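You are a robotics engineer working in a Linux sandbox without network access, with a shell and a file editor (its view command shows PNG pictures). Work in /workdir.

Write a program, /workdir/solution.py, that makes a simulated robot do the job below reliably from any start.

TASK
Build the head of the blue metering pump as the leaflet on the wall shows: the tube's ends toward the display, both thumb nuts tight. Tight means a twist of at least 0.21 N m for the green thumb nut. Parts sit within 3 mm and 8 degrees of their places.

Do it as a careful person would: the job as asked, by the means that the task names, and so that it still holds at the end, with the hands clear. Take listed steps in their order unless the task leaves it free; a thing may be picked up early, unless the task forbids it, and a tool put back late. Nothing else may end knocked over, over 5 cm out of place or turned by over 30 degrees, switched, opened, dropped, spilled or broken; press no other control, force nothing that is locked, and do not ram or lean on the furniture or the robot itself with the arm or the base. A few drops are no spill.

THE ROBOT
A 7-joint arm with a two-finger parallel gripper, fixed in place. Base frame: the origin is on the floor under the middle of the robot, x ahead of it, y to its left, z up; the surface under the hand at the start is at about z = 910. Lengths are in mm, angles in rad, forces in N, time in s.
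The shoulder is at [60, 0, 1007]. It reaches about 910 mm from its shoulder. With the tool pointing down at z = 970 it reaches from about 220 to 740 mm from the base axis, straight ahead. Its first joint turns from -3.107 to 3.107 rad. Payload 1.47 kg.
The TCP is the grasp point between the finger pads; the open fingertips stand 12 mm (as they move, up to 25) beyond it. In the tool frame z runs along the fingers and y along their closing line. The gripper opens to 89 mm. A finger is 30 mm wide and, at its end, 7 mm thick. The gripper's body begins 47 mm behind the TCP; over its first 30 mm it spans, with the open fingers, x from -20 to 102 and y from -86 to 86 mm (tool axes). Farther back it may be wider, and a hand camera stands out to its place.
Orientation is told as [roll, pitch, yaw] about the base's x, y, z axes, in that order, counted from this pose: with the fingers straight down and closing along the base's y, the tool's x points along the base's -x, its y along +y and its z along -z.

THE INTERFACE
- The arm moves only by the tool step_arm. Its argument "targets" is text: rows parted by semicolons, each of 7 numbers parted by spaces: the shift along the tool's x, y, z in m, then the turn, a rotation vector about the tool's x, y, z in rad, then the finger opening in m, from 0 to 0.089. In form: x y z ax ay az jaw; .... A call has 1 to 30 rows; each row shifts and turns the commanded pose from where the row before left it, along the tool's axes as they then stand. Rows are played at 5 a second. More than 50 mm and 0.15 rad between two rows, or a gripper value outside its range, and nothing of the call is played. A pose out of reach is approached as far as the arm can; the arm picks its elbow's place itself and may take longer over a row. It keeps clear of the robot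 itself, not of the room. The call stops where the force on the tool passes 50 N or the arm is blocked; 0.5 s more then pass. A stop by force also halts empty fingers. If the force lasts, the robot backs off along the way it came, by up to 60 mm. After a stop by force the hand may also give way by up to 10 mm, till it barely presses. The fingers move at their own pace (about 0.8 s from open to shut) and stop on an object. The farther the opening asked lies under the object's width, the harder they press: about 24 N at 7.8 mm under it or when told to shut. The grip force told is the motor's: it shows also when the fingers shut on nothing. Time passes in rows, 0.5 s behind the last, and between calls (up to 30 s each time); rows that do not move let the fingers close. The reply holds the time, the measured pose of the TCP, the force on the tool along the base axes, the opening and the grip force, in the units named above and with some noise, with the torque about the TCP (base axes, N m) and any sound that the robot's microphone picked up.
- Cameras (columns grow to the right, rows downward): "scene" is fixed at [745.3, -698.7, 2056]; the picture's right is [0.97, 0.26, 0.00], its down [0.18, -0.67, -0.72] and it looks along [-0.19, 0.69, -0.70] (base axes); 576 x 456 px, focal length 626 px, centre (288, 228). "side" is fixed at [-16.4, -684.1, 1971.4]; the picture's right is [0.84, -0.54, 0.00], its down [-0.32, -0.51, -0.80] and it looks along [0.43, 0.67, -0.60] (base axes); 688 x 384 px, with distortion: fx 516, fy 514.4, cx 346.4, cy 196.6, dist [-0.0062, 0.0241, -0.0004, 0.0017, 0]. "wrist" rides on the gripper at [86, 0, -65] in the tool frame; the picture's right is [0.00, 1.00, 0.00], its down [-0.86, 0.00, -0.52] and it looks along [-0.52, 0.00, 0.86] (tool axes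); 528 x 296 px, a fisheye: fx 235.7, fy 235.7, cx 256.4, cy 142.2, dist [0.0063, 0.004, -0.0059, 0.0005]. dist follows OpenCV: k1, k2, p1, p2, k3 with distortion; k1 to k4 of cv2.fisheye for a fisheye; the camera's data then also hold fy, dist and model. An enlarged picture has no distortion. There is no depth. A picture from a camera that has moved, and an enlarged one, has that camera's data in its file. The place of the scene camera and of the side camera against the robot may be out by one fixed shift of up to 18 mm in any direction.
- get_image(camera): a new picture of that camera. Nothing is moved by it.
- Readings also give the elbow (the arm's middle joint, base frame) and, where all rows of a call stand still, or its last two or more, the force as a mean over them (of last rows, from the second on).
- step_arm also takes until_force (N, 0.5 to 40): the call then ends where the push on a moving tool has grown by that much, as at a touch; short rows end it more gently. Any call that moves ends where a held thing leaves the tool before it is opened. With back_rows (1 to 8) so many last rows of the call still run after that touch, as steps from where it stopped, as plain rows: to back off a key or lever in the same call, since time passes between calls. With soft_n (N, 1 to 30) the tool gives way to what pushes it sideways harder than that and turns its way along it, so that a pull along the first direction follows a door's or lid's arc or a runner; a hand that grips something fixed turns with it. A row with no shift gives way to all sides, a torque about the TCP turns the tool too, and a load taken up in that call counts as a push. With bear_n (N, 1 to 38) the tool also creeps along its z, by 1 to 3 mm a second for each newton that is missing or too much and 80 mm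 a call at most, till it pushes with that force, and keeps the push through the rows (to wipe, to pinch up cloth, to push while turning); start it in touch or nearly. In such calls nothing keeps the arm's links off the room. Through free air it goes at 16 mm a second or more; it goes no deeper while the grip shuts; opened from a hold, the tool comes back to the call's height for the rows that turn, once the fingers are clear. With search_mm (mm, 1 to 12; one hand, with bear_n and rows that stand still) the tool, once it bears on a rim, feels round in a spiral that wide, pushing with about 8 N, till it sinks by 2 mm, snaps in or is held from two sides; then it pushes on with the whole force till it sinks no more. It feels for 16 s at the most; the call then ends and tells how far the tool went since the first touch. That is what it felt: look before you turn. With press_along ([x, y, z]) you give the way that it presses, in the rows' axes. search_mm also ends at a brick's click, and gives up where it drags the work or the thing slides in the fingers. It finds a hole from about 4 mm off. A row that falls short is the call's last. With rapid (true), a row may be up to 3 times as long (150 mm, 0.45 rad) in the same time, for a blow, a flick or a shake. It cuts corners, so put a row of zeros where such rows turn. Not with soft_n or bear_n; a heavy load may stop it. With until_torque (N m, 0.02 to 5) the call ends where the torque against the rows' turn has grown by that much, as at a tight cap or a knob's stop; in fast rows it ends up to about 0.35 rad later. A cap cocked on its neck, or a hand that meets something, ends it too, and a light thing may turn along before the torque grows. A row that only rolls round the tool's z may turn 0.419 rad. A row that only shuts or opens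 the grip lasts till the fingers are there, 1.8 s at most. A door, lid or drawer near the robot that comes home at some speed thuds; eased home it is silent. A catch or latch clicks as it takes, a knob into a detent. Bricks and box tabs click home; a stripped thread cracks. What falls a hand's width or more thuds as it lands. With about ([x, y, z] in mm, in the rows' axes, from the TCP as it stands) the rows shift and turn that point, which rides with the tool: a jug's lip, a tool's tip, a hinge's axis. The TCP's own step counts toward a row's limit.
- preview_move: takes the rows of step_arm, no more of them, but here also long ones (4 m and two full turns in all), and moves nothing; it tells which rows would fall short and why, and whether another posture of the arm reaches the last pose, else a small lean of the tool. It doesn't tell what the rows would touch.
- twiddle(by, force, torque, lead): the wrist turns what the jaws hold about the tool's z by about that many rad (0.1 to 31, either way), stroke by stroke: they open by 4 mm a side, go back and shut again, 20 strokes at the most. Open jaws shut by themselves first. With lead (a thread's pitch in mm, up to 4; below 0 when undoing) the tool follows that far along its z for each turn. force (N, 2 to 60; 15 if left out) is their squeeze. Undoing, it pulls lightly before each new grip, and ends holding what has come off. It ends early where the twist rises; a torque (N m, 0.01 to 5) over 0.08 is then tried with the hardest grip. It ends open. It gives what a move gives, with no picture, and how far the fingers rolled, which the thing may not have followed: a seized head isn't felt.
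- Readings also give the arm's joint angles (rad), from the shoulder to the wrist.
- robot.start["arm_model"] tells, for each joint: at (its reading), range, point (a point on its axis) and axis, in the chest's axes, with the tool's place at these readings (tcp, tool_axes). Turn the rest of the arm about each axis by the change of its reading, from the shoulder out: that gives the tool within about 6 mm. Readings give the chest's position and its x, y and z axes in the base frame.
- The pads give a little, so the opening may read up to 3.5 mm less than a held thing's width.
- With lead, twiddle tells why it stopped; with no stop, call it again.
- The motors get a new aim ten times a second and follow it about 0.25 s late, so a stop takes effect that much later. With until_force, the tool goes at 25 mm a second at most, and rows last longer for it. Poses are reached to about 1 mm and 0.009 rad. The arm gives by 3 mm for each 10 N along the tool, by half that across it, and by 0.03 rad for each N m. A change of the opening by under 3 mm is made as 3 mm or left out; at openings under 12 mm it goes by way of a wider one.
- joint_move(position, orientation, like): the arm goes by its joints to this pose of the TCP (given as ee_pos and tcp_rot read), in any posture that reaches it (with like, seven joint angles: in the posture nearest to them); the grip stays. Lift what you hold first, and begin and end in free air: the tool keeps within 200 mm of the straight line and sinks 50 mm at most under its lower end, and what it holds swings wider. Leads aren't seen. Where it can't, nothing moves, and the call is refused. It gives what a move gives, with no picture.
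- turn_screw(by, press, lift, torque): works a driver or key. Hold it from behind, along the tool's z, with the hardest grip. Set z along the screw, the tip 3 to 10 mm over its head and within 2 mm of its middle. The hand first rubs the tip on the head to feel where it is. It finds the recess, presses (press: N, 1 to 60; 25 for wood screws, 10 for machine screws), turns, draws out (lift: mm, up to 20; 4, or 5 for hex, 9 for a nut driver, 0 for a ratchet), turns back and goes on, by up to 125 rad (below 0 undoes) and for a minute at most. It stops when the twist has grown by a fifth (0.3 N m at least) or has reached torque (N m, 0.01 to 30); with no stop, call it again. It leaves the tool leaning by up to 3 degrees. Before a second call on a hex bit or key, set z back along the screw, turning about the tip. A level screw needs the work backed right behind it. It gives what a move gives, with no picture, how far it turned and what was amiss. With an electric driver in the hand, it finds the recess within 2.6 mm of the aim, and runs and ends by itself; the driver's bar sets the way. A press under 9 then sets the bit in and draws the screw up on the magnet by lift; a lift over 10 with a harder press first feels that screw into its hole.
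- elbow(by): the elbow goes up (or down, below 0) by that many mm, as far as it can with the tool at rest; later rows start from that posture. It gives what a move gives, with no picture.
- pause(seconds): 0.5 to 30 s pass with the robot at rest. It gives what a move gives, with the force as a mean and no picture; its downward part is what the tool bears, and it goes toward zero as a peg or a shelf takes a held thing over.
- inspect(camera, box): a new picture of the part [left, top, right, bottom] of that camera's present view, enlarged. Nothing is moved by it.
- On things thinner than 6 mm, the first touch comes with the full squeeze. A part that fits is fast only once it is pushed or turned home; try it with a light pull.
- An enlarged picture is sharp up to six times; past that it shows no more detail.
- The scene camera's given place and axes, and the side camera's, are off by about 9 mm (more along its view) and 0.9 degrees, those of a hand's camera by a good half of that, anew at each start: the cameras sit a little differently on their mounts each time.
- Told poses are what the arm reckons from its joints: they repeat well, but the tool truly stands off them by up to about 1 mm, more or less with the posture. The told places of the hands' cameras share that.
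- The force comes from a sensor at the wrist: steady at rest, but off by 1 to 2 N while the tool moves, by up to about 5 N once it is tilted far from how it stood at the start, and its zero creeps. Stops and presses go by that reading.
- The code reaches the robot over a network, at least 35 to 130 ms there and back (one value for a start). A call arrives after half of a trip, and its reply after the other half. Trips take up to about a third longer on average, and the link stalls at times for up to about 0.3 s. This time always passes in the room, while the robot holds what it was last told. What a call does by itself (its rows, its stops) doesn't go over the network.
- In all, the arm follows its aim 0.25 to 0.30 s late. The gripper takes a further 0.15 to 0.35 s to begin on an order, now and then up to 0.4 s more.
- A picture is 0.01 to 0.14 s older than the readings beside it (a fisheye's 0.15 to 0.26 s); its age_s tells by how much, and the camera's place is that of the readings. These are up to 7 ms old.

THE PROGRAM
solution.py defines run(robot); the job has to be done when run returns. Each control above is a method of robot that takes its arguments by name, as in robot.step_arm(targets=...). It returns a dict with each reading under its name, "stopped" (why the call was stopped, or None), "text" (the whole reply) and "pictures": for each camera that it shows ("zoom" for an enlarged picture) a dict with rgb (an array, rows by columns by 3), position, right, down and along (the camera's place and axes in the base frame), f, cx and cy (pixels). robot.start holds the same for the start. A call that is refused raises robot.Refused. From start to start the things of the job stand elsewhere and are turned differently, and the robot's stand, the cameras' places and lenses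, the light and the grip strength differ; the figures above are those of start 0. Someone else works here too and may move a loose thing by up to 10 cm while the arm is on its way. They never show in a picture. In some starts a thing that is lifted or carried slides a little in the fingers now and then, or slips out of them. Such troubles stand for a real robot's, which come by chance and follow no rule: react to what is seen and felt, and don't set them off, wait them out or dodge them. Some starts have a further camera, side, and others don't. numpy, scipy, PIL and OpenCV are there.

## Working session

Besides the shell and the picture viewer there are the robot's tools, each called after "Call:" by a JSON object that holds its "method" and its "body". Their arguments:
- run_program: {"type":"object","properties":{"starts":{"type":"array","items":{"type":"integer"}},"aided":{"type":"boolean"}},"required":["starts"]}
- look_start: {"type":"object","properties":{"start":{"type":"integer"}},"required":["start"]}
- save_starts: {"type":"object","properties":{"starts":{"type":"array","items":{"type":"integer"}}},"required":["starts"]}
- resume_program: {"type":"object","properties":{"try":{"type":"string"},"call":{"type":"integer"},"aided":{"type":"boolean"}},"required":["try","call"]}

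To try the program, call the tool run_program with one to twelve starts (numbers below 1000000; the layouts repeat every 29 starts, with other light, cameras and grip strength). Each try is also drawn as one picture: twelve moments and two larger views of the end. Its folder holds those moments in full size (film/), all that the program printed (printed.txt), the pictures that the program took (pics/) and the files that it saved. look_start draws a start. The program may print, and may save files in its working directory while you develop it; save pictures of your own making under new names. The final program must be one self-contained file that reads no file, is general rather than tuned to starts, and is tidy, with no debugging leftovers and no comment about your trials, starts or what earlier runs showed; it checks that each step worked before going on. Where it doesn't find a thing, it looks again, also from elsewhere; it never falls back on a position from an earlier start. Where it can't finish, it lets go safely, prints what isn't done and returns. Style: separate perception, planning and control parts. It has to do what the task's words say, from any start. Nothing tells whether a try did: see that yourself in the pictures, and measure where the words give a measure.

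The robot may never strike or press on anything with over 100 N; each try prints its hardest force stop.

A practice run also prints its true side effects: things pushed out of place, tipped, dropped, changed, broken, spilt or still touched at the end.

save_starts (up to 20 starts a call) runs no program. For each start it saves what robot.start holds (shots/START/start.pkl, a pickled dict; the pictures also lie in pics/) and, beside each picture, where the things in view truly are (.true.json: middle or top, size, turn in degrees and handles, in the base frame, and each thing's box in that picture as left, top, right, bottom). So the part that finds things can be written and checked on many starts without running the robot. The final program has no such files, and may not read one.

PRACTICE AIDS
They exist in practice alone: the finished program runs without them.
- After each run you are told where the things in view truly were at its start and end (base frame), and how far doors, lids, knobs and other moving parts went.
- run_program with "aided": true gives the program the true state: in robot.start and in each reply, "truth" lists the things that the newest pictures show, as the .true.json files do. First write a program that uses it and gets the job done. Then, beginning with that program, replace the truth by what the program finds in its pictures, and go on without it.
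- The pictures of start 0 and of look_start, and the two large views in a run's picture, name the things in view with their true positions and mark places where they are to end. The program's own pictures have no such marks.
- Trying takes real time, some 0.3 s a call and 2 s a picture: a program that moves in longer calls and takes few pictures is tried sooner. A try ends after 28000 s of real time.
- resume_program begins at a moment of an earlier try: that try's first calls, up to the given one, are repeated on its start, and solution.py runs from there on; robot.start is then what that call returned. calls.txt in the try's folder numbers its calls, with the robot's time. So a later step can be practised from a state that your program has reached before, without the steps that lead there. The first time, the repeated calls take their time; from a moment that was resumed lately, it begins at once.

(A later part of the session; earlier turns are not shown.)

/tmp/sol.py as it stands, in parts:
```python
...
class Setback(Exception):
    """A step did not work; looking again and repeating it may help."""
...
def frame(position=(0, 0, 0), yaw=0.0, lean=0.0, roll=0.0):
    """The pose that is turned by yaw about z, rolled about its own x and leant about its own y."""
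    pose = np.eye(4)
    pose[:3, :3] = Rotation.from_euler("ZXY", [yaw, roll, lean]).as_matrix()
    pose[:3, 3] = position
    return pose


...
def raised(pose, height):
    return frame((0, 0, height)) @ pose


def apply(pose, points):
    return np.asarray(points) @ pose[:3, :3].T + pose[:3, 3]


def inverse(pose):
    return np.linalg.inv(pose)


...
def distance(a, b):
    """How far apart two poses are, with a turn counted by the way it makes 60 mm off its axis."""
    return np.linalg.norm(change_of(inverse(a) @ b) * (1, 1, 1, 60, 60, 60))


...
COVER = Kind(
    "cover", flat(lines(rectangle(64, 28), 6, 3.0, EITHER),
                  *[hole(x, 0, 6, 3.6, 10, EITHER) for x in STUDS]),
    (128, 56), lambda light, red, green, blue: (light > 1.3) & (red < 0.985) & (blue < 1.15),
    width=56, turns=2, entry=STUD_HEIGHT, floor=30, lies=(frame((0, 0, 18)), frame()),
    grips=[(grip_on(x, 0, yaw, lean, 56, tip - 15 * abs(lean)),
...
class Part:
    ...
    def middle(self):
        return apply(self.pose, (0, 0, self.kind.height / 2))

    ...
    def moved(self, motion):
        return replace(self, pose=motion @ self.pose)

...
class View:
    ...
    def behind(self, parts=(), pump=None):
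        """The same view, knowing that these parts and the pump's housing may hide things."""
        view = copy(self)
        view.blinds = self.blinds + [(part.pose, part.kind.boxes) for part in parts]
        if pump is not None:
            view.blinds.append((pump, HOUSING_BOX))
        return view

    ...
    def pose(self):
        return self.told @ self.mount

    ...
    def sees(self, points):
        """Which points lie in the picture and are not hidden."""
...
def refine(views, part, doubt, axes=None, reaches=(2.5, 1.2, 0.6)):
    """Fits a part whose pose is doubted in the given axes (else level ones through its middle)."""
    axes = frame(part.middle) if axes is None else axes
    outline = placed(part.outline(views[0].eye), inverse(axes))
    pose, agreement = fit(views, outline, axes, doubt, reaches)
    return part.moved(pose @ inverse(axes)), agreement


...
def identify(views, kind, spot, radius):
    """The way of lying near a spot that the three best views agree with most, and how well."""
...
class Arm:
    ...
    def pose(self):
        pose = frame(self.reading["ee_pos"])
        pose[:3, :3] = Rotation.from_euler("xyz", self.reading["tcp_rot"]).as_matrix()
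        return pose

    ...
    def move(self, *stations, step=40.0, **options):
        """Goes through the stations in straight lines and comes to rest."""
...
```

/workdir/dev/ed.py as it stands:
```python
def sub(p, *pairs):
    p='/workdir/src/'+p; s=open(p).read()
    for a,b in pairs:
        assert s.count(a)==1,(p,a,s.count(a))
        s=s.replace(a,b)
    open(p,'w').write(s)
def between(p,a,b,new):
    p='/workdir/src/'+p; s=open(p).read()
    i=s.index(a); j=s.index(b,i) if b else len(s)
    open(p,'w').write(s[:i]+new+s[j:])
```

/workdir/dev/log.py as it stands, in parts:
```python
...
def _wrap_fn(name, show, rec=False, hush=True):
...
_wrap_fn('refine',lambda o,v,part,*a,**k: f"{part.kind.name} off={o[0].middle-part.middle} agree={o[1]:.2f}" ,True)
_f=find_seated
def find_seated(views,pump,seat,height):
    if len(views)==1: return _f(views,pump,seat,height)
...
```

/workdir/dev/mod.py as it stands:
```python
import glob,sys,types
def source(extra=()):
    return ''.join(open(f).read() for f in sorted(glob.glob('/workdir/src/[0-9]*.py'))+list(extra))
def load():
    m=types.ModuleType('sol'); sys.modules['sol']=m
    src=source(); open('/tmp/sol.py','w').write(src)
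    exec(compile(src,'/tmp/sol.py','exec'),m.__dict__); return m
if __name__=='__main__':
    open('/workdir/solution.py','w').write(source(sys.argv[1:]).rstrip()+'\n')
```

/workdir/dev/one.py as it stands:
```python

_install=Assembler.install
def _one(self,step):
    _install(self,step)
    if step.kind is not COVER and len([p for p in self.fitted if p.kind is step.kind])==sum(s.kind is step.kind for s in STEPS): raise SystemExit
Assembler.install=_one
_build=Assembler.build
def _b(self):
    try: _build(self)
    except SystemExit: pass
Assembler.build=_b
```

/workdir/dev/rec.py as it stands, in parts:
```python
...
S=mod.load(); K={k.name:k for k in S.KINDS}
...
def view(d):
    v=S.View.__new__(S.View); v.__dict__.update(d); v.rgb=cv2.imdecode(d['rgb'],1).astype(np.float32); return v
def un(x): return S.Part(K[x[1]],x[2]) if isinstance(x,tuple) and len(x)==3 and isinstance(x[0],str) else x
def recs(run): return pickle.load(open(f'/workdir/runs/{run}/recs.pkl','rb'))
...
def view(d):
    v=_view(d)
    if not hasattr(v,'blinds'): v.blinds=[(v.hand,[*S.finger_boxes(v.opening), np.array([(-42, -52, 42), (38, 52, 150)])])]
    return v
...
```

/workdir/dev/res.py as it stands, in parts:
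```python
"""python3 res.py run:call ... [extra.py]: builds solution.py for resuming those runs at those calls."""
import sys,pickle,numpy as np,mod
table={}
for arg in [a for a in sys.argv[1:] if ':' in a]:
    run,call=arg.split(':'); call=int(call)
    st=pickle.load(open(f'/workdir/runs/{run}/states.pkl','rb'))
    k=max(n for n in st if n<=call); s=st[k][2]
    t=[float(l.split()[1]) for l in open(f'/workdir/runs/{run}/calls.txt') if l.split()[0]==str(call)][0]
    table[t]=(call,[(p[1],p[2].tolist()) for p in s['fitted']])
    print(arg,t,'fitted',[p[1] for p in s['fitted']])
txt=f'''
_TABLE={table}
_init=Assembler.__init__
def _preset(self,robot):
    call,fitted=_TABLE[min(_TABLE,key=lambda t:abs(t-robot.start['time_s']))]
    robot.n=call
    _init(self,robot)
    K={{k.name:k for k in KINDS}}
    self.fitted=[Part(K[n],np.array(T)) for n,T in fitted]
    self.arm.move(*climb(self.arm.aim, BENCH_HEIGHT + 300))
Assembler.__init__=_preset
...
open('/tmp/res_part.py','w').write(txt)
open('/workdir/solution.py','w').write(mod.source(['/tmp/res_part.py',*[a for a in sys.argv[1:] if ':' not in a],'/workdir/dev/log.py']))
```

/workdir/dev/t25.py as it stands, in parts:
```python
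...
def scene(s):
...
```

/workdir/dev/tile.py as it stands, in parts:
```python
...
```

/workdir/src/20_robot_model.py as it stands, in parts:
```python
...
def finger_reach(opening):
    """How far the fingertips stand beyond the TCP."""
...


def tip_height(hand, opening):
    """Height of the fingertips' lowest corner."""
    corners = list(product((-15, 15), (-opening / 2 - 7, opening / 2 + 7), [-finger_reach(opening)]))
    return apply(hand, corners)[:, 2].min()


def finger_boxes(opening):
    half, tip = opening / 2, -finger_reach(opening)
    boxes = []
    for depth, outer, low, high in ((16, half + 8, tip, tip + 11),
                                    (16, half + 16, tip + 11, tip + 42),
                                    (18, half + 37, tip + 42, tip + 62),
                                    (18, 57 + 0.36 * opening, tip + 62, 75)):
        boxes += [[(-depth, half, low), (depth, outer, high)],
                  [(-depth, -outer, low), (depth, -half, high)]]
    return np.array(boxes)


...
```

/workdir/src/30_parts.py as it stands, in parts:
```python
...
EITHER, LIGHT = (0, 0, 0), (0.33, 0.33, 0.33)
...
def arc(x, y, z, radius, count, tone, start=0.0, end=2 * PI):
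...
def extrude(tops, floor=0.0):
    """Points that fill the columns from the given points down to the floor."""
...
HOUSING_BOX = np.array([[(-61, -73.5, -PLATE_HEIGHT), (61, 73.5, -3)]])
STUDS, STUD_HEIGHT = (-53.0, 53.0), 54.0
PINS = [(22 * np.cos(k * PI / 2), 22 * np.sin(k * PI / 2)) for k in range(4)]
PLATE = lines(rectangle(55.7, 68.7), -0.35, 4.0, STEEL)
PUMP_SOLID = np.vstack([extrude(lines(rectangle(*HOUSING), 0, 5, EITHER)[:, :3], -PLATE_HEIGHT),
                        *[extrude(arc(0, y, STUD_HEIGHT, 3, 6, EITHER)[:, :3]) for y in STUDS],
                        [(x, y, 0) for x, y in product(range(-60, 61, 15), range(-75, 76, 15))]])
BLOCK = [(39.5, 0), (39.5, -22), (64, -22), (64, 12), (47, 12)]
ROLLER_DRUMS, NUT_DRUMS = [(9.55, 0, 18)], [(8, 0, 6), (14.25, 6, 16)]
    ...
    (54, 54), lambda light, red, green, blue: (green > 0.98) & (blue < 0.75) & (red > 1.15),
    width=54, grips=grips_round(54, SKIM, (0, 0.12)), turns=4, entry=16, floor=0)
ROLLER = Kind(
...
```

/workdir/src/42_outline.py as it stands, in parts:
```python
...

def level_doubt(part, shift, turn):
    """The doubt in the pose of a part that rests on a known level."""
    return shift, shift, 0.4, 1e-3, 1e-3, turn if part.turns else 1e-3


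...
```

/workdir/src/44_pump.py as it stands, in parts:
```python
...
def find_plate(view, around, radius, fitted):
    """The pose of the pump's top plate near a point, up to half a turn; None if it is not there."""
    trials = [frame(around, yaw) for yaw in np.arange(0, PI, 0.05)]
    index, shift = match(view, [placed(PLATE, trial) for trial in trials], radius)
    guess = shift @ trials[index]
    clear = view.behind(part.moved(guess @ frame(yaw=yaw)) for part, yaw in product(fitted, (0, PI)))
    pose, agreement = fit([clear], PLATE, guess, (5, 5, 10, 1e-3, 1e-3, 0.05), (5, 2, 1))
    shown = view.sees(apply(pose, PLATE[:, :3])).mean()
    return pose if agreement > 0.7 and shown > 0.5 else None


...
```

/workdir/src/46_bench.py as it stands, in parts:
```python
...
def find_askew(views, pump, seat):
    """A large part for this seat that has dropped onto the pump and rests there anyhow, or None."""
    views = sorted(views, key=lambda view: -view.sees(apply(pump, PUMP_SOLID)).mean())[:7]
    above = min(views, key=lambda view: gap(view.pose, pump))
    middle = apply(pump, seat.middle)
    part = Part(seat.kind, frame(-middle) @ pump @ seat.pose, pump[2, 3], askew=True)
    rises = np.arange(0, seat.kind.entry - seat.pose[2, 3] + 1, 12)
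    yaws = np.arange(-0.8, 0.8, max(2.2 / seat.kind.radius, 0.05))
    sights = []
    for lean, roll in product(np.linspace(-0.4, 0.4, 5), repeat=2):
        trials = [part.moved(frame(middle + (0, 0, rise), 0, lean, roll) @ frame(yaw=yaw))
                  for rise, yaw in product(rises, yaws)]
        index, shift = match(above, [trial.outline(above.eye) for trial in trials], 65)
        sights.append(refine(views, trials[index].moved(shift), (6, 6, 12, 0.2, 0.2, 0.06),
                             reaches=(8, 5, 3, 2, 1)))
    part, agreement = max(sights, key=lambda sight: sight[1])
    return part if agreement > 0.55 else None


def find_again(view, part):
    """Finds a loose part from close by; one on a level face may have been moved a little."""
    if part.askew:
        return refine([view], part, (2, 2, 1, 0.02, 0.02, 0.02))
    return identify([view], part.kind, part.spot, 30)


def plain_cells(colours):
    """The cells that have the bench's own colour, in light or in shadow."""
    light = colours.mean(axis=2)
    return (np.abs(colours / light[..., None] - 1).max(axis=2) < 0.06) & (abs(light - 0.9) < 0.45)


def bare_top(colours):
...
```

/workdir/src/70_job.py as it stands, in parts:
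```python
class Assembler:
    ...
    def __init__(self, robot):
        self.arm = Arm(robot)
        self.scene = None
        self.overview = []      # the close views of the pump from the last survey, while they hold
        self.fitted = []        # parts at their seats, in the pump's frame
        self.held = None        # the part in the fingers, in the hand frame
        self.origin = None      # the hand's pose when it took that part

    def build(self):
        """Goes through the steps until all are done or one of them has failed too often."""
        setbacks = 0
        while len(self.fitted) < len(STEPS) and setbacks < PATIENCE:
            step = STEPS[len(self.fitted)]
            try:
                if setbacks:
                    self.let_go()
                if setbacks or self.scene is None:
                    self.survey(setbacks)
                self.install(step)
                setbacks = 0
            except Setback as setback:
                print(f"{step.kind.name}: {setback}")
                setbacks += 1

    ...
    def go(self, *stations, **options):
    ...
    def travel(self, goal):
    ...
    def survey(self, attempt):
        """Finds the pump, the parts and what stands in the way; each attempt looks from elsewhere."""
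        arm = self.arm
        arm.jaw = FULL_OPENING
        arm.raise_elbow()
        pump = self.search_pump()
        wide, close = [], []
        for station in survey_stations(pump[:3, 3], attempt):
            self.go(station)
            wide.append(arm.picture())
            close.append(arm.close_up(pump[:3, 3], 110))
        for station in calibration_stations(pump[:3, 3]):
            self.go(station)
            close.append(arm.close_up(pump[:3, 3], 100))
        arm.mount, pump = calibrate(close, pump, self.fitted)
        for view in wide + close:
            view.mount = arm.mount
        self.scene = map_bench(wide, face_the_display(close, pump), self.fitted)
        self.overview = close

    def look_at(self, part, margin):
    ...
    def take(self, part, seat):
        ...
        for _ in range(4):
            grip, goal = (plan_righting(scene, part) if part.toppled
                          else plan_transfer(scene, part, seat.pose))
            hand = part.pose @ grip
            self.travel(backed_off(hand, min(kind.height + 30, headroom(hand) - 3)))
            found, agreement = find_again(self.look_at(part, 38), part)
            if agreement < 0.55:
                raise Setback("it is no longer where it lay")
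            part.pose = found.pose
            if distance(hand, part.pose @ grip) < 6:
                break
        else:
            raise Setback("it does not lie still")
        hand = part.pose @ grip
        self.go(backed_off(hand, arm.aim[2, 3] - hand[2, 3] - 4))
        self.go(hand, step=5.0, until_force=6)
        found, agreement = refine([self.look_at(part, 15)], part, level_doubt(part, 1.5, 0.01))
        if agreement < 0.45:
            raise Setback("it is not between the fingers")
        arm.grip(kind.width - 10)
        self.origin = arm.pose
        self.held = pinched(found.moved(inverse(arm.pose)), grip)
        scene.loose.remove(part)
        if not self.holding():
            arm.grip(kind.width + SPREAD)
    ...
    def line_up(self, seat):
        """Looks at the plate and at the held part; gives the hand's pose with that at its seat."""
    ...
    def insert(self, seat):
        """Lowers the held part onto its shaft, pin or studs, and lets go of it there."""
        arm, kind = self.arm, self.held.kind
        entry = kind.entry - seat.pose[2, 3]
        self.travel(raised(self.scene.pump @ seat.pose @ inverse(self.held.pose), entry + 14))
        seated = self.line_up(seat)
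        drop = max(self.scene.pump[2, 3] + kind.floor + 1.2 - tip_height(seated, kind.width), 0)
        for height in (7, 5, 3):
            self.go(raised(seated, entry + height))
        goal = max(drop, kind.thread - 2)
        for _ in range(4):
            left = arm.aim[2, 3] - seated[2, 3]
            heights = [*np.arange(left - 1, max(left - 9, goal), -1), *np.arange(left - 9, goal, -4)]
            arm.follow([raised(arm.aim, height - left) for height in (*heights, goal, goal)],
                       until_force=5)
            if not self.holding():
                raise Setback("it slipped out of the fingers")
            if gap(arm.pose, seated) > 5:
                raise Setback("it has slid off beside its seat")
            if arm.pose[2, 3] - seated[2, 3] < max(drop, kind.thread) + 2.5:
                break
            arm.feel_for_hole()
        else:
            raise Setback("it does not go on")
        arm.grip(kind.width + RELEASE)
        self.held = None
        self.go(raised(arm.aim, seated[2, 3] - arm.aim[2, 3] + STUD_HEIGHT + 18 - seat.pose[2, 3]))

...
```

```bash
cd /workdir && grep -n "STOP=stopped\|plan_transfer" runs/034_start2/log.txt | cut -c1-220 | tail -22; grep -n "50 N\|passes" runs/034_start2/joints.txt | cut -c1-400
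```

```text
7:  #88 plan_transfer: hand=[198.6 545.6 1001.1 y-73 l0] wind=0.54 head=178 room=3.2 seat=[243.6 555.4 1001.7 y-75 l-0]
9:  #92 t=156.2 step until_force=6 STOP=stopped in row 13: the force on the tool changed by as much as was ask  [197.9, 545.6, 1005.5] w=65.5 F=[-1.5, -0.8, 1.2]
18:  #130 plan_transfer: hand=[198.8 545.5 1001.5 y-73 l0] wind=0.54 head=177 room=3.3 seat=[243.8 555.3 1002.0 y-75 l-0]
20:  #134 t=236.9 step until_force=6 STOP=stopped in row 13: the force on the tool changed by as much as was ask  [197.6, 546.3, 1005.5] w=65.5 F=[-1.3, -0.6, 1.3]
29:  #172 plan_transfer: hand=[198.8 545.7 1001.2 y-58 l0] wind=0.80 head=178 room=3.1 seat=[243.7 555.4 1001.9 y-60 l-0]
31:  #176 t=317.9 step until_force=6 STOP=stopped in row 11: the force on the tool changed by as much as was ask  [198.6, 546.1, 1013.2] w=65.5 F=[-0.7, -0.7, 0.9]
39:  #213 plan_transfer: hand=[198.8 545.7 1001.1 y-73 l0] wind=0.54 head=178 room=3.3 seat=[243.6 555.5 1001.7 y-75 l-0]
41:  #217 t=397.7 step until_force=6 STOP=stopped in row 13: the force on the tool changed by as much as was ask  [197.4, 546.8, 1005.7] w=65.5 F=[-1.4, -1.1, 1.4]
50:  #255 plan_transfer: hand=[198.8 545.7 1001.5 y-88 l-0] wind=0.28 head=175 room=3.3 seat=[243.7 555.3 1002.1 y-90 l0]
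52:  #259 t=479.3 step until_force=6 STOP=stopped in row 13: the force on the tool changed by as much as was ask  [197.9, 546.3, 1005.7] w=65.5 F=[-1.5, -0.7, 1.3]
61:  #297 plan_transfer: hand=[198.7 545.7 1001.6 y-73 l0] wind=0.54 head=177 room=3.2 seat=[243.6 555.4 1002.2 y-75 l0]
63:  #301 t=559.4 step until_force=6 STOP=stopped in row 13: the force on the tool changed by as much as was ask  [198.4, 545.9, 1006.0] w=65.5 F=[-1.0, -0.1, 0.8]
72:  #339 plan_transfer: hand=[198.6 545.7 1002.0 y-73 l0] wind=0.54 head=176 room=3.4 seat=[243.6 555.4 1002.4 y-75 l0]
74:  #343 t=640.1 step until_force=6 STOP=stopped in row 12: the force on the tool passed its limit at 50 N (the  [196.9, 546.5, 1005.9] w=65.5 F=[-0.4, -0.2, 0.4]
83:  #381 plan_transfer: hand=[198.8 545.7 1001.2 y-73 l0] wind=0.54 head=177 room=3.3 seat=[243.7 555.3 1001.7 y-75 l0]
85:  #385 t=721.4 step until_force=6 STOP=stopped in row 13: the force on the tool changed by as much as was ask  [197.5, 546.4, 1005.6] w=65.5 F=[-1.4, -1.0, 1.0]
94:  #423 plan_transfer: hand=[198.7 545.7 1001.2 y-73 l-0] wind=0.54 head=177 room=3.3 seat=[243.6 555.4 1001.7 y-75 l-0]
96:  #427 t=801.8 step until_force=6 STOP=stopped in row 13: the force on the tool changed by as much as was ask  [197.0, 546.4, 1006.0] w=65.5 F=[-1.5, -1.2, 1.4]
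132:343 step [196.9, 546.5, 1005.9] [0.002, 0.007, -1.274] [0.822, 0.346, 0.609, 1.553, -0.201, 1.3, -0.412] [133.0, 123.1, 1267.9] 65.5 stopped in row 12: the force on the tool passed its limit at 50 N (the readings are from after the stop); the commanded pose is now the measured one
```

```bash
cd /workdir && ls runs/034_start2/pics | head -50 | tr '\n' ' '
```

```text
059_wrist.json 059_wrist.png 061_scene.json 061_scene.png 063_zoom.json 063_zoom.png 065_wrist.json 065_wrist.png 066_zoom.json 066_zoom.png 069_wrist.json 069_wrist.png 070_zoom.json 070_zoom.png 072_wrist.json 072_wrist.png 073_zoom.json 073_zoom.png 076_wrist.json 076_wrist.png 077_zoom.json 077_zoom.png 079_wrist.json 079_wrist.png 080_zoom.json 080_zoom.png 082_wrist.json 082_wrist.png 083_zoom.json 083_zoom.png 086_wrist.json 086_wrist.png 087_zoom.json 087_zoom.png 089_wrist.json 089_wrist.png 090_zoom.json 090_zoom.png 092_wrist.json 092_wrist.png 093_zoom.json 093_zoom.png 096_zoom.json 096_zoom.png 098_zoom.json 098_zoom.png 101_zoom.json 101_zoom.png 106_zoom.json 106_zoom.png 
```

```bash
cd /workdir/dev && cat > /tmp/p1.py <<'EOF'
from ed import *
between('20_robot_model.py','def tip_height','def finger_boxes','''def fingertips(hand, opening):
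    """Points along the outer edges of the fingertips."""
    outer = opening / 2 + 7
    return apply(hand, list(product((-15, 0, 15), (-outer, outer), [-finger_reach(opening)])))


def tip_height(hand, opening):
    return fingertips(hand, opening)[:, 2].min()


''')
sub('30_parts.py',
("STUDS, STUD_HEIGHT = (-53.0, 53.0), 54.0\n","STUDS, STUD_HEIGHT, SHAFT_HEIGHT = (-53.0, 53.0), 54.0, 16.0\n"),
("""for y in STUDS],
                        [(x, y, 0)""","""for y in STUDS],
                        extrude(arc(0, 0, SHAFT_HEIGHT, 7, 10, EITHER)[:, :3]),
                        [(x, y, 0)"""),
("turns=4, entry=16, floor=0","turns=4, entry=SHAFT_HEIGHT, floor=0"))
sub('70_job.py',
("""        self.origin = None      # the hand's pose when it took that part
""","""        self.origin = None      # the hand's pose when it took that part
        self.snags = []         # where the fingers have met something unseen during this step
"""),
("""                setbacks = 0
            except""","""                setbacks, self.snags = 0, []
            except"""),
("""        self.overview = close
""","""        self.scene.clutter = np.vstack([self.scene.clutter, *self.snags])
        self.overview = close
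"""),
("""        self.go(hand, step=5.0, until_force=6)
        found, agreement = refine(""","""        if arm.move(hand, step=5.0, until_force=6) and distance(arm.pose, hand) > 2.5:
            self.snags.append(fingertips(arm.pose, arm.width))
            raise Setback("the fingers met something beside it")
        found, agreement = refine("""))
EOF
PYTHONPATH=. python3 /tmp/p1.py; python3 res.py 033_start2:48 033_start4:221 033_start11:154 033_start13:155 033_start14:154 032_start37:229 /workdir/dev/one.py >/dev/null
```

```text
(no output)
```

Call:
{"method": "resume_program", "body": {"try": "033_start2", "call": 48}}

```text
start 2: the program ran to its end; ended at 178 s after 57 calls; force stops 0; side effects: none; picture: runs/036_start2/film.png
truly, at the start (base frame, mm): yellow pump rotor middle [9.0, 507.0, 924.0], turned 171.0 degrees; pump roller middle [435.0, 364.0, 919.0], turned -136.0 degrees; pump roller middle [143.0, 499.0, 919.0], turned -78.0 degrees; pump roller middle [258.0, 418.0, 919.0], turned -86.0 degrees; pump roller middle [175.0, 322.0, 919.0], turned 44.0 degrees; red tube cassette middle [66.0, 671.0, 925.0], turned -144.0 degrees; clear pump cover middle [192.0, 752.0, 931.0], turned -72.0 degrees; green thumb nut middle [246.0, 291.0, 918.0], turned -48.0 degrees; green thumb nut middle [139.0, 430.0, 918.0], turned 96.0 degrees; dirty beaker middle [509.0, 382.0, 946.0], turned 15.0 degrees; metering pump middle [244.0, 555.0, 971.0], turned -45.0 degrees
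truly, at the end (base frame, mm): yellow pump rotor middle [244.0, 555.0, 992.0], turned -135.0 degrees; pump roller middle [435.0, 364.0, 919.0], turned -136.0 degrees; pump roller middle [143.0, 499.0, 919.0], turned -78.0 degrees; pump roller middle [258.0, 418.0, 919.0], turned -86.0 degrees; pump roller middle [175.0, 322.0, 919.0], turned 44.0 degrees; red tube cassette middle [66.0, 671.0, 925.0], turned -144.0 degrees; clear pump cover middle [192.0, 752.0, 931.0], turned -72.0 degrees; green thumb nut middle [246.0, 291.0, 918.0], turned -48.0 degrees; green thumb nut middle [139.0, 430.0, 918.0], turned 96.0 degrees; metering pump middle [244.0, 555.0, 971.0], turned -45.0 degrees; medium measuring cylinder middle [438.0, 693.0, 1010.0], turned -45.0 degrees; cover rest middle [192.0, 752.0, 919.0], turned -72.0 degrees; dirty beaker middle [509.0, 382.0, 946.0], turned 15.0 degrees; kitchen scale tare button middle [282.0, 798.0, 929.0], slid to -0.0 (shut 0.0, open 2.0)
truly, parts that move: kitchen scale tare button slides from 0 (shut) to 2 (open) mm: -0 at the start, -0 to -0 on the way, -0 at the end
Not done: roller, roller, roller, roller, cassette, cover, t
```

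Call:
{"method": "resume_program", "body": {"try": "033_start4", "call": 221}}

```text
start 4: the program ran to its end; ended at 705 s after 211 calls; force stops 0; side effects: none; picture: runs/037_start4/film.png
truly, at the start (base frame, mm): yellow pump rotor middle [309.0, 296.0, 924.0], turned 25.0 degrees; pump roller middle [289.0, 380.0, 919.0], turned 73.0 degrees; pump roller middle [379.0, 101.0, 919.0], turned 178.0 degrees; pump roller middle [495.0, -9.0, 919.0], turned -100.0 degrees; pump roller middle [366.0, 165.0, 919.0], turned -168.0 degrees; red tube cassette middle [398.0, 442.0, 925.0], turned 94.0 degrees; clear pump cover middle [570.0, 411.0, 931.0], turned -79.0 degrees; green thumb nut middle [584.0, 266.0, 918.0], turned -69.0 degrees; green thumb nut middle [364.0, -50.0, 918.0], turned 111.0 degrees; metering pump middle [465.0, 220.0, 971.0], turned -90.0 degrees; dirty beaker middle [530.0, -90.0, 946.0], turned -30.0 degrees
truly, at the end (base frame, mm): yellow pump rotor middle [465.0, 220.0, 992.0], turned -89.0 degrees; pump roller middle [466.0, 198.0, 997.0], turned 78.0 degrees; pump roller middle [465.0, 242.0, 997.0], turned -152.0 degrees; pump roller middle [444.0, 220.0, 997.0], turned -96.0 degrees; pump roller middle [487.0, 221.0, 997.0], turned 138.0 degrees; red tube cassette middle [466.0, 220.0, 993.0], turned -90.0 degrees; clear pump cover middle [570.0, 411.0, 931.0], turned -79.0 degrees; green thumb nut middle [584.0, 266.0, 918.0], turned -69.0 degrees; green thumb nut middle [364.0, -50.0, 918.0], turned 111.0 degrees; metering pump middle [465.0, 220.0, 971.0], turned -90.0 degrees; cover rest middle [570.0, 411.0, 919.0], turned -79.0 degrees; medium measuring cylinder middle [700.0, 180.0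, 1010.0], turned -90.0 degrees; kitchen scale tare button middle [664.0, 365.0, 929.0], slid to -0.0 (shut 0.0, open 2.0); leaflet middle [895.0, 335.0, 1285.0], turned -90.0 degrees; kitchen scale middle [750.0, 420.0, 919.0], turned -90.0 degrees; reagent bottle cap middle [850.0, 160.0, 1040.0], turned -98.0 degrees
truly, parts that move: kitchen scale tare button slides from 0 (shut) to 2 (open) mm: -0 at the start, -0 to -0 on the way, -0 at the end; middle wide drawer slides from 0 (shut) to 420 (open) mm: 0 at the start, 0 to 0 on the way, 0 at the end
cassette: it slipped out of the fingers | cassette: the pump's plate was seen too seldom | cassette: none was found | cassette: the pump's plate was seen too seldom | Not done: cover, thumb nut, thumb nut.
```

Call:
{"method": "resume_program", "body": {"try": "033_start13", "call": 155}}

```text
start 13: the program ran to its end; ended at 1135 s after 373 calls; force stops 0; side effects: none; picture: runs/038_start13/film.png
truly, at the start (base frame, mm): yellow pump rotor middle [277.0, 109.0, 924.0], turned -106.0 degrees; pump roller middle [404.0, 76.0, 919.0], turned -127.0 degrees; pump roller middle [351.0, 282.0, 919.0], turned -109.0 degrees; pump roller middle [268.0, 240.0, 919.0], turned 165.0 degrees; pump roller middle [371.0, -18.0, 919.0], turned 8.0 degrees; red tube cassette middle [325.0, 446.0, 925.0], turned -3.0 degrees; clear pump cover middle [557.0, 433.0, 931.0], turned -82.0 degrees; green thumb nut middle [610.0, 295.0, 918.0], turned 59.0 degrees; green thumb nut middle [318.0, -30.0, 918.0], turned -39.0 degrees; metering pump middle [465.0, 220.0, 971.0], turned -90.0 degrees; dirty beaker middle [530.0, -90.0, 946.0], turned -30.0 degrees
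truly, at the end (base frame, mm): yellow pump rotor middle [465.0, 220.0, 992.0], turned -90.0 degrees; pump roller middle [465.0, 242.0, 997.0], turned -130.0 degrees; pump roller middle [487.0, 220.0, 997.0], turned -165.0 degrees; pump roller middle [443.0, 220.0, 997.0], turned 164.0 degrees; pump roller middle [464.0, 199.0, 997.0], turned 71.0 degrees; red tube cassette middle [466.0, 220.0, 993.0], turned -90.0 degrees; clear pump cover middle [465.0, 220.0, 1011.0], turned 90.0 degrees; green thumb nut middle [465.0, 167.0, 1022.0], turned 129.0 degrees; green thumb nut middle [465.0, 273.0, 1022.0], turned -57.0 degrees; metering pump middle [465.0, 220.0, 971.0], turned -90.0 degrees; medium measuring cylinder middle [700.0, 180.0, 1010.0], turned -90.0 degrees; cover rest middle [561.0, 421.0, 919.0], turned -81.0 degrees; kitchen scale tare button middle [664.0, 365.0, 929.0], slid to -0.0 (shut 0.0, open 2.0); leaflet middle [895.0, 335.0, 1285.0], turned -90.0 degrees; kitchen scale middle [750.0, 420.0, 919.0], turned -90.0 degrees; reagent bottle cap middle [850.0, 160.0, 1040.0], turned -98.0 degrees
truly, parts that move: kitchen scale tare button slides from 0 (shut) to 2 (open) mm: -0 at the start, -0 to -0 on the way, -0 at the end
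cover: it does not lie still | cover: the fingers did not close on it | cover: the fingers did not close on it | cover: the fingers met something beside it | cover: the fingers did not close on it | cover: the fingers did not close on it | The pump head is built.
```

```bash
cd /workdir; cat runs/037_start4/log.txt | cut -c1-230 | head -70
```

```text
#223 t=368.6 survey  at [460.5 281.6 1209.8 y-90 l-0]
  #259 calibrate: mount=[-3.41  2.76 -0.53  0.06 -0.02  0.65]
  #259 map_bench: pump [465.6 219.5 977.1 y-0 l-0] cov[570.6 410.2 930.3 y-79 l0]; thu[364.4 -50.0 917.0 y-0 l0]; thu[584.5 266.3 917.0 y0 l-0]
#259 t=405.9 install cassette at [446.5 205.9 1122.1 y-43 l0]
  #259 find_askew: [ 465.58  219.6  1004.1 ] tilt=4
  #260 plan_transfer: hand=[459.6 281.1 1028.3 y-90 l2] wind=0.96 head=241 room=14.3 seat=[460.6 282.0 1013.8 y-90 l-0]
  #262 refine: cassette off=[ 0.13 -0.15 -0.05] agree=0.85
  #265 refine: cassette off=[ 0.01 -0.11  0.08] agree=0.48
#266 t=446.7 insert cassette at [460.0 280.6 1028.4 y-90 l2]
  #267 t=448.5 step  STOP=stopped in row 6: the held thing left the tool  [460.0, 281.3, 1082.0] w=23.7 F=[0.5, -0.2, 0.0]
cassette: it slipped out of the fingers
#267 t=448.5 let_go  at [460.0 281.3 1082.0 y-90 l-0]
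#268 t=450.5 survey  at [459.8 281.0 1210.1 y-90 l-0]
cassette: the pump's plate was seen too seldom
#303 t=487.3 let_go  at [444.0 207.7 1122.4 y-43 l-0]
#304 t=490.5 survey  at [444.0 207.5 1210.4 y-43 l-0]
  #339 calibrate: mount=[-4.43  1.72 -1.3  -0.09 -0.08  0.4 ]
  #339 map_bench: pump [465.0 220.4 979.1 y0 l-0] cov[568.3 410.7 932.0 y-79 l-0]; thu[365.0 -48.1 919.1 y-0 l-0]; thu[582.5 267.6 919.1 y0 l0]
#339 t=528.7 install cassette at [443.5 207.7 1123.4 y-43 l-0]
  #339 find_askew: None
cassette: none was found
#339 t=528.7 let_go  at [443.5 207.7 1123.4 y-43 l-0]
#340 t=560.6 survey  at [443.1 207.5 1210.2 y-43 l-0]
cassette: the pump's plate was seen too seldom
#375 t=598.7 let_go  at [442.4 209.3 1123.3 y-43 l-0]
#376 t=601.8 survey  at [442.5 209.1 1210.1 y-43 l-0]
  #411 calibrate: mount=[-3.98  2.99 -1.19 -0.02  0.04  0.6 ]
  #411 map_bench: pump [464.7 219.1 978.1 y-0 l-0] cov[569.3 409.5 931.2 y-79 l-0]; thu[363.9 -49.7 918.1 y-0 l0]; thu[583.4 265.8 918.0 y0 l0]
#411 t=640.3 install cassette at [442.9 209.5 1123.5 y-42 l0]
  #411 find_askew: [ 465.84  219.89 1022.12] tilt=4
  #412 plan_transfer: hand=[462.4 282.5 1043.9 y-90 l-0] wind=0.96 head=189 room=15.0 seat=[459.7 281.6 1014.8 y-90 l-0]
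  #414 refine: cassette off=[-0.17 -0.09  0.41] agree=0.97
  #417 refine: cassette off=[-0.03 -0.35  0.04] agree=0.73
#418 t=681.1 insert cassette at [462.2 281.6 1044.3 y-90 l-0]
  #420 fit: plate change=[0.81 1.24 0.08] 0.25 n=61 agree=1.00
  #421 find_in_hand: cassette change=[ 0.14 -0.81 -0.27] [ 0.    0.2  -0.05] agree=0.81
  #425 t=691.7 step until_force=5 STOP=stopped in row 18: the force on the tool changed by as much as was ask  [460.9, 281.6, 1033.6] w=33.9 F=[-0.3, -0.8, -0.5]
  #426 t=695.9 step bear_n=6 search_mm=3 STOP=stopped in row 2: it sank and bears again, or is held from two sides  [460.1, 281.6, 1025.3] w=33.9 F=[0.6, 0.4, 0.8]
  #427 t=697.4 step soft_n=1.5 STOP=None  [460.2, 281.6, 1025.3] w=33.9 F=[0.0, -0.5, 0.4]
  #431 refine: cassette off=[-0.1  -0.08 -0.14] agree=0.87
#431 t=702.9 let_go  at [460.5 281.5 1087.2 y-90 l0]
Not done: cover, thumb nut, thumb nut.
```

```bash
cd /workdir && cat runs/038_start13/log.txt | grep -v calibrate | cut -c1-220 | head -75
```

```text
#157 t=253.9 survey  at [484.5 264.8 1210.1 y90 l-0]
  #193 map_bench: pump [464.7 219.7 978.0 y-0 l0] cov[571.2 347.2 913.0 y-4 l-0]; thu[318.2 -30.0 918.0 y-0 l0]; thu[610.1 302.6 921.5 y111 l45]
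#193 t=290.4 install cover at [442.5 210.1 1128.8 y-42 l-0]
  #194 plan_transfer: hand=[571.2 347.2 933.5 y176 l0] wind=-0.66 head=171 room=6.1 seat=[464.7 219.7 1031.5 y-90 l0]
  #196 identify: cover off=[ 2.73 -3.08] at [573.88 344.16 931.01] tilt=0 agree=0.56
  #196 plan_transfer: hand=[561.9 344.9 947.0 y176 l-0] wind=-0.67 head=171 room=12.2 seat=[464.7 207.7 1027.0 y-90 l0]
  #198 identify: cover off=[-2.64  4.45] at [571.25 348.61 913.  ] tilt=0 agree=0.57
  #198 plan_transfer: hand=[571.2 348.6 933.5 y177 l-0] wind=-0.66 head=170 room=7.0 seat=[464.7 219.7 1031.5 y-90 l0]
  #200 identify: cover off=[ 2.63 -4.27] at [573.87 344.34 930.89] tilt=0 agree=0.57
  #200 plan_transfer: hand=[561.9 345.1 946.9 y176 l0] wind=-0.67 head=171 room=12.2 seat=[464.7 207.7 1027.0 y-90 l0]
  #202 identify: cover off=[-2.73  4.45] at [571.15 348.79 912.86] tilt=0 agree=0.58
cover: it does not lie still
#202 t=321.8 let_go  at [562.1 344.8 983.3 y176 l0]
#203 t=324.8 survey  at [496.1 299.7 1210.2 y176 l0]
  #238 map_bench: pump [464.9 219.9 978.2 y0 l-0] cov[571.2 348.2 913.2 y-3 l-0]; thu[318.4 -30.1 918.1 y-0 l-0]; thu[610.4 303.5 921.7 y111 l45]
#238 t=358.9 install cover at [442.3 207.9 1123.9 y-43 l0]
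  #239 plan_transfer: hand=[571.2 348.2 933.7 y177 l0] wind=-0.66 head=170 room=6.4 seat=[464.9 219.9 1031.7 y-90 l-0]
  #241 identify: cover off=[ 2.86 -3.2 ] at [574.07 345.01 931.17] tilt=0 agree=0.56
  #241 plan_transfer: hand=[562.1 345.5 947.2 y178 l0] wind=-0.64 head=170 room=13.0 seat=[464.9 207.9 1027.2 y-90 l-0]
  #243 identify: cover off=[-1.91  0.17] at [572.16 345.18 931.13] tilt=0 agree=0.55
  #246 refine: cover off=[ 0.38 -1.38 -0.1 ] agree=0.49
cover: the fingers did not close on it
#248 t=389.0 let_go  at [560.7 345.9 946.4 y177 l-0]
#249 t=391.8 survey  at [494.7 299.2 1209.9 y177 l-0]
  #284 map_bench: pump [464.9 219.9 978.1 y-0 l-0] cov[571.7 345.0 913.2 y-2 l-0]; thu[317.7 -29.8 918.1 y-0 l0]; thu[613.8 291.6 918.1 y0 l-0]
#284 t=425.7 install cover at [443.1 208.0 1125.0 y-42 l-0]
  #285 plan_transfer: hand=[571.7 345.0 933.7 y178 l0] wind=-0.64 head=172 room=6.7 seat=[464.9 219.9 1031.6 y-90 l0]
  #287 identify: cover off=[-0.02 -0.51] at [571.7  344.48 913.24] tilt=0 agree=0.96
  #290 refine: cover off=[-0.06  0.14  0.01] agree=0.99
cover: the fingers did not close on it
#292 t=453.5 let_go  at [573.4 345.6 940.7 y177 l0]
#293 t=456.3 survey  at [497.5 296.4 1206.1 y177 l-0]
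  #328 map_bench: pump [464.6 219.9 977.6 y0 l-0] cov[573.7 337.0 912.7 y3 l-0]; thu[318.1 -30.2 917.6 y-0 l0]; thu[614.0 291.8 917.6 y-0 l-0]
#328 t=490.1 install cover at [442.3 208.1 1123.6 y-43 l0]
  #329 plan_transfer: hand=[573.7 337.0 933.2 y-177 l0] wind=-0.53 head=177 room=8.0 seat=[464.6 219.9 1031.1 y-90 l-0]
  #331 identify: cover off=[-0.2  -1.05] at [573.55 335.9  912.58] tilt=0 agree=0.98
  #333 t=517.3 step until_force=6 STOP=stopped in row 9: the force on the tool changed by as much as was aske  [573.1, 337.0, 937.6] w=67.7 F=[0.5, -0.4, 1.4]
cover: the fingers met something beside it
#333 t=517.3 let_go  at [573.1 337.0 937.6 y-177 l0]
#334 t=520.1 survey  at [497.5 288.9 1209.7 y-177 l0]
  #369 map_bench: pump [464.9 219.6 978.3 y-0 l-0] cov[573.9 336.3 913.4 y3 l-0]; thu[318.3 -30.6 918.3 y0 l-0]; thu[613.9 291.2 918.3 y-0 l0]
#369 t=554.4 install cover at [442.5 207.7 1122.3 y-42 l-0]
  #371 t=570.6 elbo  STOP=None  [442.4, 207.8, 1122.3] w=67.7 F=[0.2, -0.3, 0.4]
  #371 plan_transfer: hand=[573.9 336.3 933.9 y-177 l0] wind=-0.53 head=176 room=-2.1 seat=[464.9 219.6 1031.8 y-90 l0]
  #373 identify: cover off=[-0.18 -0.11] at [573.76 336.16 913.73] tilt=0 agree=0.98
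  #376 refine: cover off=[0.07 0.25 0.19] agree=0.96
cover: the fingers did not close on it
#378 t=584.0 let_go  at [574.2 337.9 940.2 y-177 l0]
#379 t=586.8 survey  at [497.6 289.7 1206.1 y-177 l-0]
  #414 map_bench: pump [464.7 219.7 977.8 y-0 l-0] cov[573.6 334.1 913.0 y4 l-0]; thu[317.9 -30.3 917.8 y-0 l-0]; thu[613.8 291.9 917.8 y0 l-0]
#414 t=620.6 install cover at [442.6 207.9 1124.1 y-43 l0]
  #416 t=635.3 elbo  STOP=None  [442.6, 207.9, 1124.5] w=68.0 F=[0.2, -0.1, 0.4]
  #416 plan_transfer: hand=[573.6 334.1 933.5 y-176 l0] wind=-0.51 head=179 room=-3.6 seat=[464.7 219.7 1031.3 y-90 l-0]
  #418 identify: cover off=[0.28 0.44] at [573.87 334.57 913.36] tilt=0 agree=0.97
  #421 refine: cover off=[0.28 0.06 0.16] agree=0.96
cover: the fingers did not close on it
#423 t=649.0 let_go  at [575.9 336.7 939.9 y-176 l0]
#424 t=651.7 survey  at [499.4 290.1 1204.4 y-176 l0]
  #459 map_bench: pump [464.9 219.8 977.6 y-0 l-0] cov[573.6 323.2 912.8 y-0 l-0]; thu[318.0 -30.2 917.5 y0 l-0]; thu[614.2 278.2 917.6 y0 l-0]
#459 t=686.1 install cover at [442.3 207.0 1123.4 y-43 l0]
  #461 t=700.5 elbo  STOP=None  [442.4, 207.2, 1123.5] w=67.7 F=[-0.1, 0.1, 0.7]
  #461 plan_transfer: hand=[573.6 323.2 933.3 y180 l0] wind=-0.57 head=188 room=6.3 seat=[464.9 219.8 1031.1 y-90 l-0]
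  #463 identify: cover off=[ 0.9  -0.44] at [574.52 322.76 913.17] tilt=0 agree=0.98
  #466 refine: cover off=[-0.2   0.37  0.37] agree=1.00
#467 t=713.1 insert cover at [574.5 322.1 933.8 y180 l0]
  #469 fit: plate change=[ 0.06 -0.01  0.01] 0.09 n=64 agree=0.94
  #470 find_in_hand: cover change=[ 1.   -0.02 -0.2 ] [-0.   -0.06 -0.82] agree=0.77
  #477 refine: cover off=[0.29 0.05 0.12] agree=0.76
#477 t=730.3 install thumb nut at [465.0 220.7 1073.2 y-89 l0]
  #478 plan_transfer: hand=[614.2 278.2 938.8 y165 l0] wind=-0.73 head=162 room=14.3 seat=[465.0 166.8 1042.8 y165 l0]
  #480 identify: thumb nut off=[-0.68  0.32] at [613.5  278.56 917.73] tilt=0 agree=0.85
  #483 refine: thumb nut off=[-0.12  0.15  0.26] agree=0.66
#484 t=745.7 insert thumb nut at [613.5 278.0 938.8 y165 l-0]
  #486 fit: plate change=[-0.04  0.09  0.02] -0.04 n=69 agree=1.00
  #487 find_in_hand: thumb nut change=[-0.24 -0.01  0.01] [ 0.01 -0.18 -0.  ] agree=0.91
```

```bash
cd /workdir && sed -n '/^28[6-9] /p;/^29[0-3] /p' runs/038_start13/joints.txt | cut -c1-200; for d in runs/02[3-8]_* runs/031_* runs/032_*; do [ -f $d/log.txt ] && grep -B4 "left the tool" $d/log.txt | grep "insert\|set_down\|left the tool" | sed "s|^|$(basename $d) |" | sed 's/step.*STOP=stopped//; s/the held thing left the tool//; s/w=.*//' | paste - - | cut -c1-200; done
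```

```text
286 step [571.6, 344.7, 969.0] [0.001, -0.004, 3.099] [0.969, 0.578, -0.541, 1.319, 0.293, 1.328, 0.471] [194.0, 147.9, 1228.1] 68.0 
288 step [571.7, 343.9, 965.2] [0.002, -0.004, 3.089] [0.97, 0.576, -0.543, 1.333, 0.295, 1.316, 0.478] [194.0, 147.9, 1228.1] 68.0 
289 step [572.1, 345.1, 937.1] [-0.009, 0.0, 3.093] [0.974, 0.585, -0.529, 1.401, 0.307, 1.23, 0.466] [194.1, 149.9, 1226.0] 68.3 
291 step [573.2, 345.5, 940.6] [-0.014, 0.005, 3.093] [0.972, 0.581, -0.529, 1.398, 0.307, 1.232, 0.464] [194.0, 149.0, 1226.9] 46.4 
292 step [573.4, 345.6, 940.7] [-0.018, 0.004, 3.093] [0.969, 0.579, -0.525, 1.398, 0.309, 1.232, 0.463] [194.0, 149.0, 1226.9] 67.7 
293 step [497.5, 296.4, 1206.1] [0.0, 0.0, 3.093] [0.874, 0.426, -0.501, 0.803, 0.215, 1.953, 0.543] [184.0, 108.8, 1254.9] 67.7 
023_start12 #92 t=146.8 insert roller at [360.5 53.6 942.3 y151 l0]	023_start12   #93 t=149.2  in row 9:   [421.5, 83.1, 1023.1] 
027_start12 #203 t=319.9 set_down  at [379.4 26.9 940.6 y89 l-26]	027_start12   #204 t=326.1  in row 26:   [462.1, -32.2, 978.0] 
028_start5 #114 t=215.3 set_down  at [539.5 125.3 939.0 y-121 l8]	028_start5   #115 t=218.1  in row 11:   [505.4, 101.0, 977.7] 
031_start5 #45 t=72.9 set_down  at [539.0 117.9 940.7 y150 l-32]	031_start5   #46 t=77.9  in row 22:   [471.3, 112.1, 978.0] 
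031_start5 #66 t=125.8 set_down  at [426.3 52.9 940.7 y-180 l-31]	031_start5   #67 t=127.6  in row 5:   [436.6, 53.0, 978.9] 
032_start14 #63 t=105.8 insert roller at [335.7 35.5 944.6 y60 l8]	032_start14   #64 t=109.9  in row 16:   [433.5, 75.4, 1027.9] 
032_start14 #108 t=183.8 insert roller at [335.1 -19.7 944.4 y30 l8]	032_start14   #109 t=191.1  in row 30:   [504.4, 93.7, 1076.5] 
032_start29 #44 t=67.5 insert rotor at [412.1 348.8 933.5 y-77 l0]	032_start29   #45 t=69.3  in row 6:   [437.9, 315.8, 1024.2] 
032_start36 #148 t=247.8 insert cover at [606.1 430.7 946.2 y-77 l17]	032_start36   #149 t=250.2  in row 5:   [593.3, 407.6, 1019.0] 
032_start37 #61 t=96.7 insert roller at [460.1 49.2 943.5 y-75 l8]	032_start37   #62 t=100.3  in row 15:   [535.9, 167.3, 1053.7] 
032_start37 #227 t=380.4 insert roller at [546.0 -40.1 943.2 y150 l-0]	032_start37   #228 t=385.1  in row 20:   [492.3, 170.4, 1052.0] 
```

```bash
cd /workdir/dev && cat > t26.py <<'EOF'
from rec import *
from dataclasses import replace
for run in sys.argv[1:]:
    out=[]
    for r in recs(run):
        if r[1]=='identify' and r[3][0] in ('cover','cassette','rotor'):
            v=view(r[2]); p=un(r[4][0]); a=r[4][1]
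            q,b=S.refine([v],p,(6,6,12,0.2,0.2,0.06),reaches=(8,5,3,2,1))
            out.append(f"{p.kind.name[:3]} {a:.2f}>{b:.2f} dz{q.middle[2]-p.middle[2]:.1f} t{np.degrees(q.tilt):.1f}")
        if r[1]=='survey' and run.startswith('038') and r[0]<250:
            views=[view(d).behind(pump=r[3]) for d in r[2]]
            spot=S.frame((571,347,910)); p,a=S.identify(views,S.COVER,spot,25)
            body=S.apply(spot,S.COVER.solid); views=sorted(views,key=lambda v: np.linalg.norm(v.eye-spot[:3,3])-2000*v.sees(body).mean())
            q,b=S.refine(views[:3],p,(6,6,12,0.2,0.2,0.06),reaches=(8,5,3,2,1))
            out.append(f"SURVEY {a:.2f}>{b:.2f} {q.middle} t{np.degrees(q.tilt):.1f}")
    print(run,' | '.join(out),flush=True)
EOF
timeout 550 python3 t26.py 038_start13 $(cd ../runs; ls -d 032_*)
```

```text
038_start13 SURVEY 0.90>0.95 [571.04 348.12 914.92] t8.3 | cov 0.56>0.56 dz-7.4 t3.8 | cov 0.57>0.90 dz4.0 t8.7 | cov 0.57>0.92 dz-14.0 t8.5 | cov 0.58>0.90 dz4.2 t8.7 | SURVEY 0.93>0.94 [570.9  348.51 916.88] t8.9 | cov 0.56>0.88 dz-13.6 t8.9 | cov 0.55>0.95 dz-14.0 t8.9 | cov 0.96>0.96 dz-0.1 t0.2 | cov 0.98>0.98 dz-0.2 t0.3 | cov 0.98>0.98 dz-0.0 t0.2 | cov 0.97>0.96 dz0.1 t0.2 | cov 0.98>0.98 dz0.1 t0.3
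032_start13 rot 0.95>0.95 dz0.3 t0.4 | cas 0.97>0.98 dz-0.1 t0.1 | cov 0.99>0.99 dz-0.1 t0.1
032_start14 rot 0.97>0.98 dz0.0 t0.4 | cas 0.99>1.00 dz-0.2 t0.1 | cov 0.99>0.99 dz-0.1 t0.2
032_start29 rot 0.98>0.99 dz0.3 t0.3 | rot 0.96>0.98 dz-0.8 t0.4 | cas 1.00>1.00 dz0.3 t0.2 | cov 1.00>0.91 dz0.3 t0.6
032_start30 rot 0.95>0.95 dz-0.2 t0.4 | cas 1.00>1.00 dz0.0 t0.4 | cov 1.00>1.00 dz-0.2 t0.2
032_start31 rot 0.95>0.95 dz-0.1 t0.3 | cas 1.00>1.00 dz-0.3 t0.3 | cov 1.00>0.99 dz-0.2 t0.5
032_start32 rot 0.91>0.91 dz0.1 t0.5 | cas 0.98>0.98 dz-0.4 t0.8 | cov 1.00>1.00 dz-0.1 t0.4
032_start33 rot 0.93>0.93 dz-0.1 t0.3 | cas 1.00>1.00 dz-0.3 t0.2 | cov 1.00>1.00 dz-0.1 t0.1
032_start34 rot 0.95>0.95 dz0.0 t0.3 | cas 0.99>1.00 dz0.2 t0.9 | cov 1.00>1.00 dz-0.2 t0.3
032_start35 rot 0.95>0.95 dz-0.2 t0.2 | cas 1.00>1.00 dz-0.3 t0.2 | cov 0.76>0.96 dz-0.0 t1.1
032_start36 rot 0.89>0.91 dz0.1 t0.3 | cas 0.99>0.99 dz-0.1 t0.1 | cov 1.00>1.00 dz-0.2 t0.4 | cov 1.00>1.00 dz-0.2 t0.2
032_start37 rot 0.95>0.95 dz-0.0 t0.3
032_start38 rot 0.97>0.97 dz-0.1 t0.3 | cas 1.00>0.99 dz-0.3 t0.2 | cov 0.98>0.97 dz-0.1 t0.4
```

```bash
cd /workdir/dev && cat > /tmp/p1.py <<'EOF'
from ed import *
sub('42_outline.py',("def level_doubt(part, shift, turn):",'''def refine_freely(views, part):
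    """Fits a part that may rest on other things, at any height and slant."""
    return refine(views, replace(part, askew=True), (6, 6, 12, 0.2, 0.2, 0.06),
                  reaches=(8, 5, 3, 2, 1))


def level_doubt(part, shift, turn):'''))
sub('44_pump.py',("agreement > 0.7 and shown > 0.5","agreement > 0.6 and shown > 0.5"))
sub('46_bench.py',(", pump[2, 3], askew=True)",", pump[2, 3])"),
("""        sights.append(refine(views, trials[index].moved(shift), (6, 6, 12, 0.2, 0.2, 0.06),
                             reaches=(8, 5, 3, 2, 1)))
""","""        sights.append(refine_freely(views, trials[index].moved(shift)))
"""))
between('46_bench.py','def find_again','def plain_cells','''def find_again(view, part):
    """Finds a loose part from close by, also if it was moved a little or rests on something."""
    if part.askew:
        return refine_freely([view], part)
    found, agreement = identify([view], part.kind, part.spot, 30)
    if agreement < 0.7 and not part.kind.drums:
        propped, better = refine_freely([view], found)
        if better > agreement + 0.15:
            return propped, better
    return found, agreement


''')
sub('70_job.py',
("            part.pose = found.pose\n","            part.pose, part.askew = found.pose, found.askew\n"),
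("""        if arm.move(hand, step=5.0, until_force=6) and distance(arm.pose, hand) > 2.5:
""","""        arm.move(hand, step=5.0, until_force=6)
        if arm.pose[2, 3] - hand[2, 3] > 2.5:
"""),
("""        self.travel(raised(self.scene.pump @ seat.pose @ inverse(self.held.pose), entry + 14))
        seated = self.line_up(seat)
        drop = max(self.scene.pump[2, 3] + kind.floor + 1.2 - tip_height(seated, kind.width), 0)
        for height in (7, 5, 3):
            self.go(raised(seated, entry + height))
""","""        seated = self.scene.pump @ seat.pose @ inverse(self.held.pose)
        left = arm.aim[2, 3] - seated[2, 3]
        if left < entry and distance(arm.aim, raised(seated, left)) < 8:    # it dropped part way on
            arm.move(raised(seated, left), until_force=8)
        else:
            self.travel(raised(seated, entry + 14))
            seated = self.line_up(seat)
            for height in (7, 5, 3):
                self.go(raised(seated, entry + height))
        drop = max(self.scene.pump[2, 3] + kind.floor + 1.2 - tip_height(seated, kind.width), 0)
"""))
EOF
PYTHONPATH=. python3 /tmp/p1.py
python3 - <<'EOF'
s=open('/workdir/dev/log.py').read()
s=s.replace("_f=find_seated\n","_wrap_fn('refine_freely',lambda o,v,part: f\"{part.kind.name} at {o[0].middle} tilt={np.degrees(o[0].tilt):.0f} agree={o[1]:.2f}\",True)\n_f=find_seated\n")
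open('/workdir/dev/log.py','w').write(s)
EOF
sed -i 's/    if step.kind is not COVER and len/    if len/' one.py
python3 res.py 033_start2:48 033_start4:221 033_start11:154 033_start13:155 033_start14:154 032_start37:229 /workdir/dev/one.py >/dev/null
```

```text
(no output)
```

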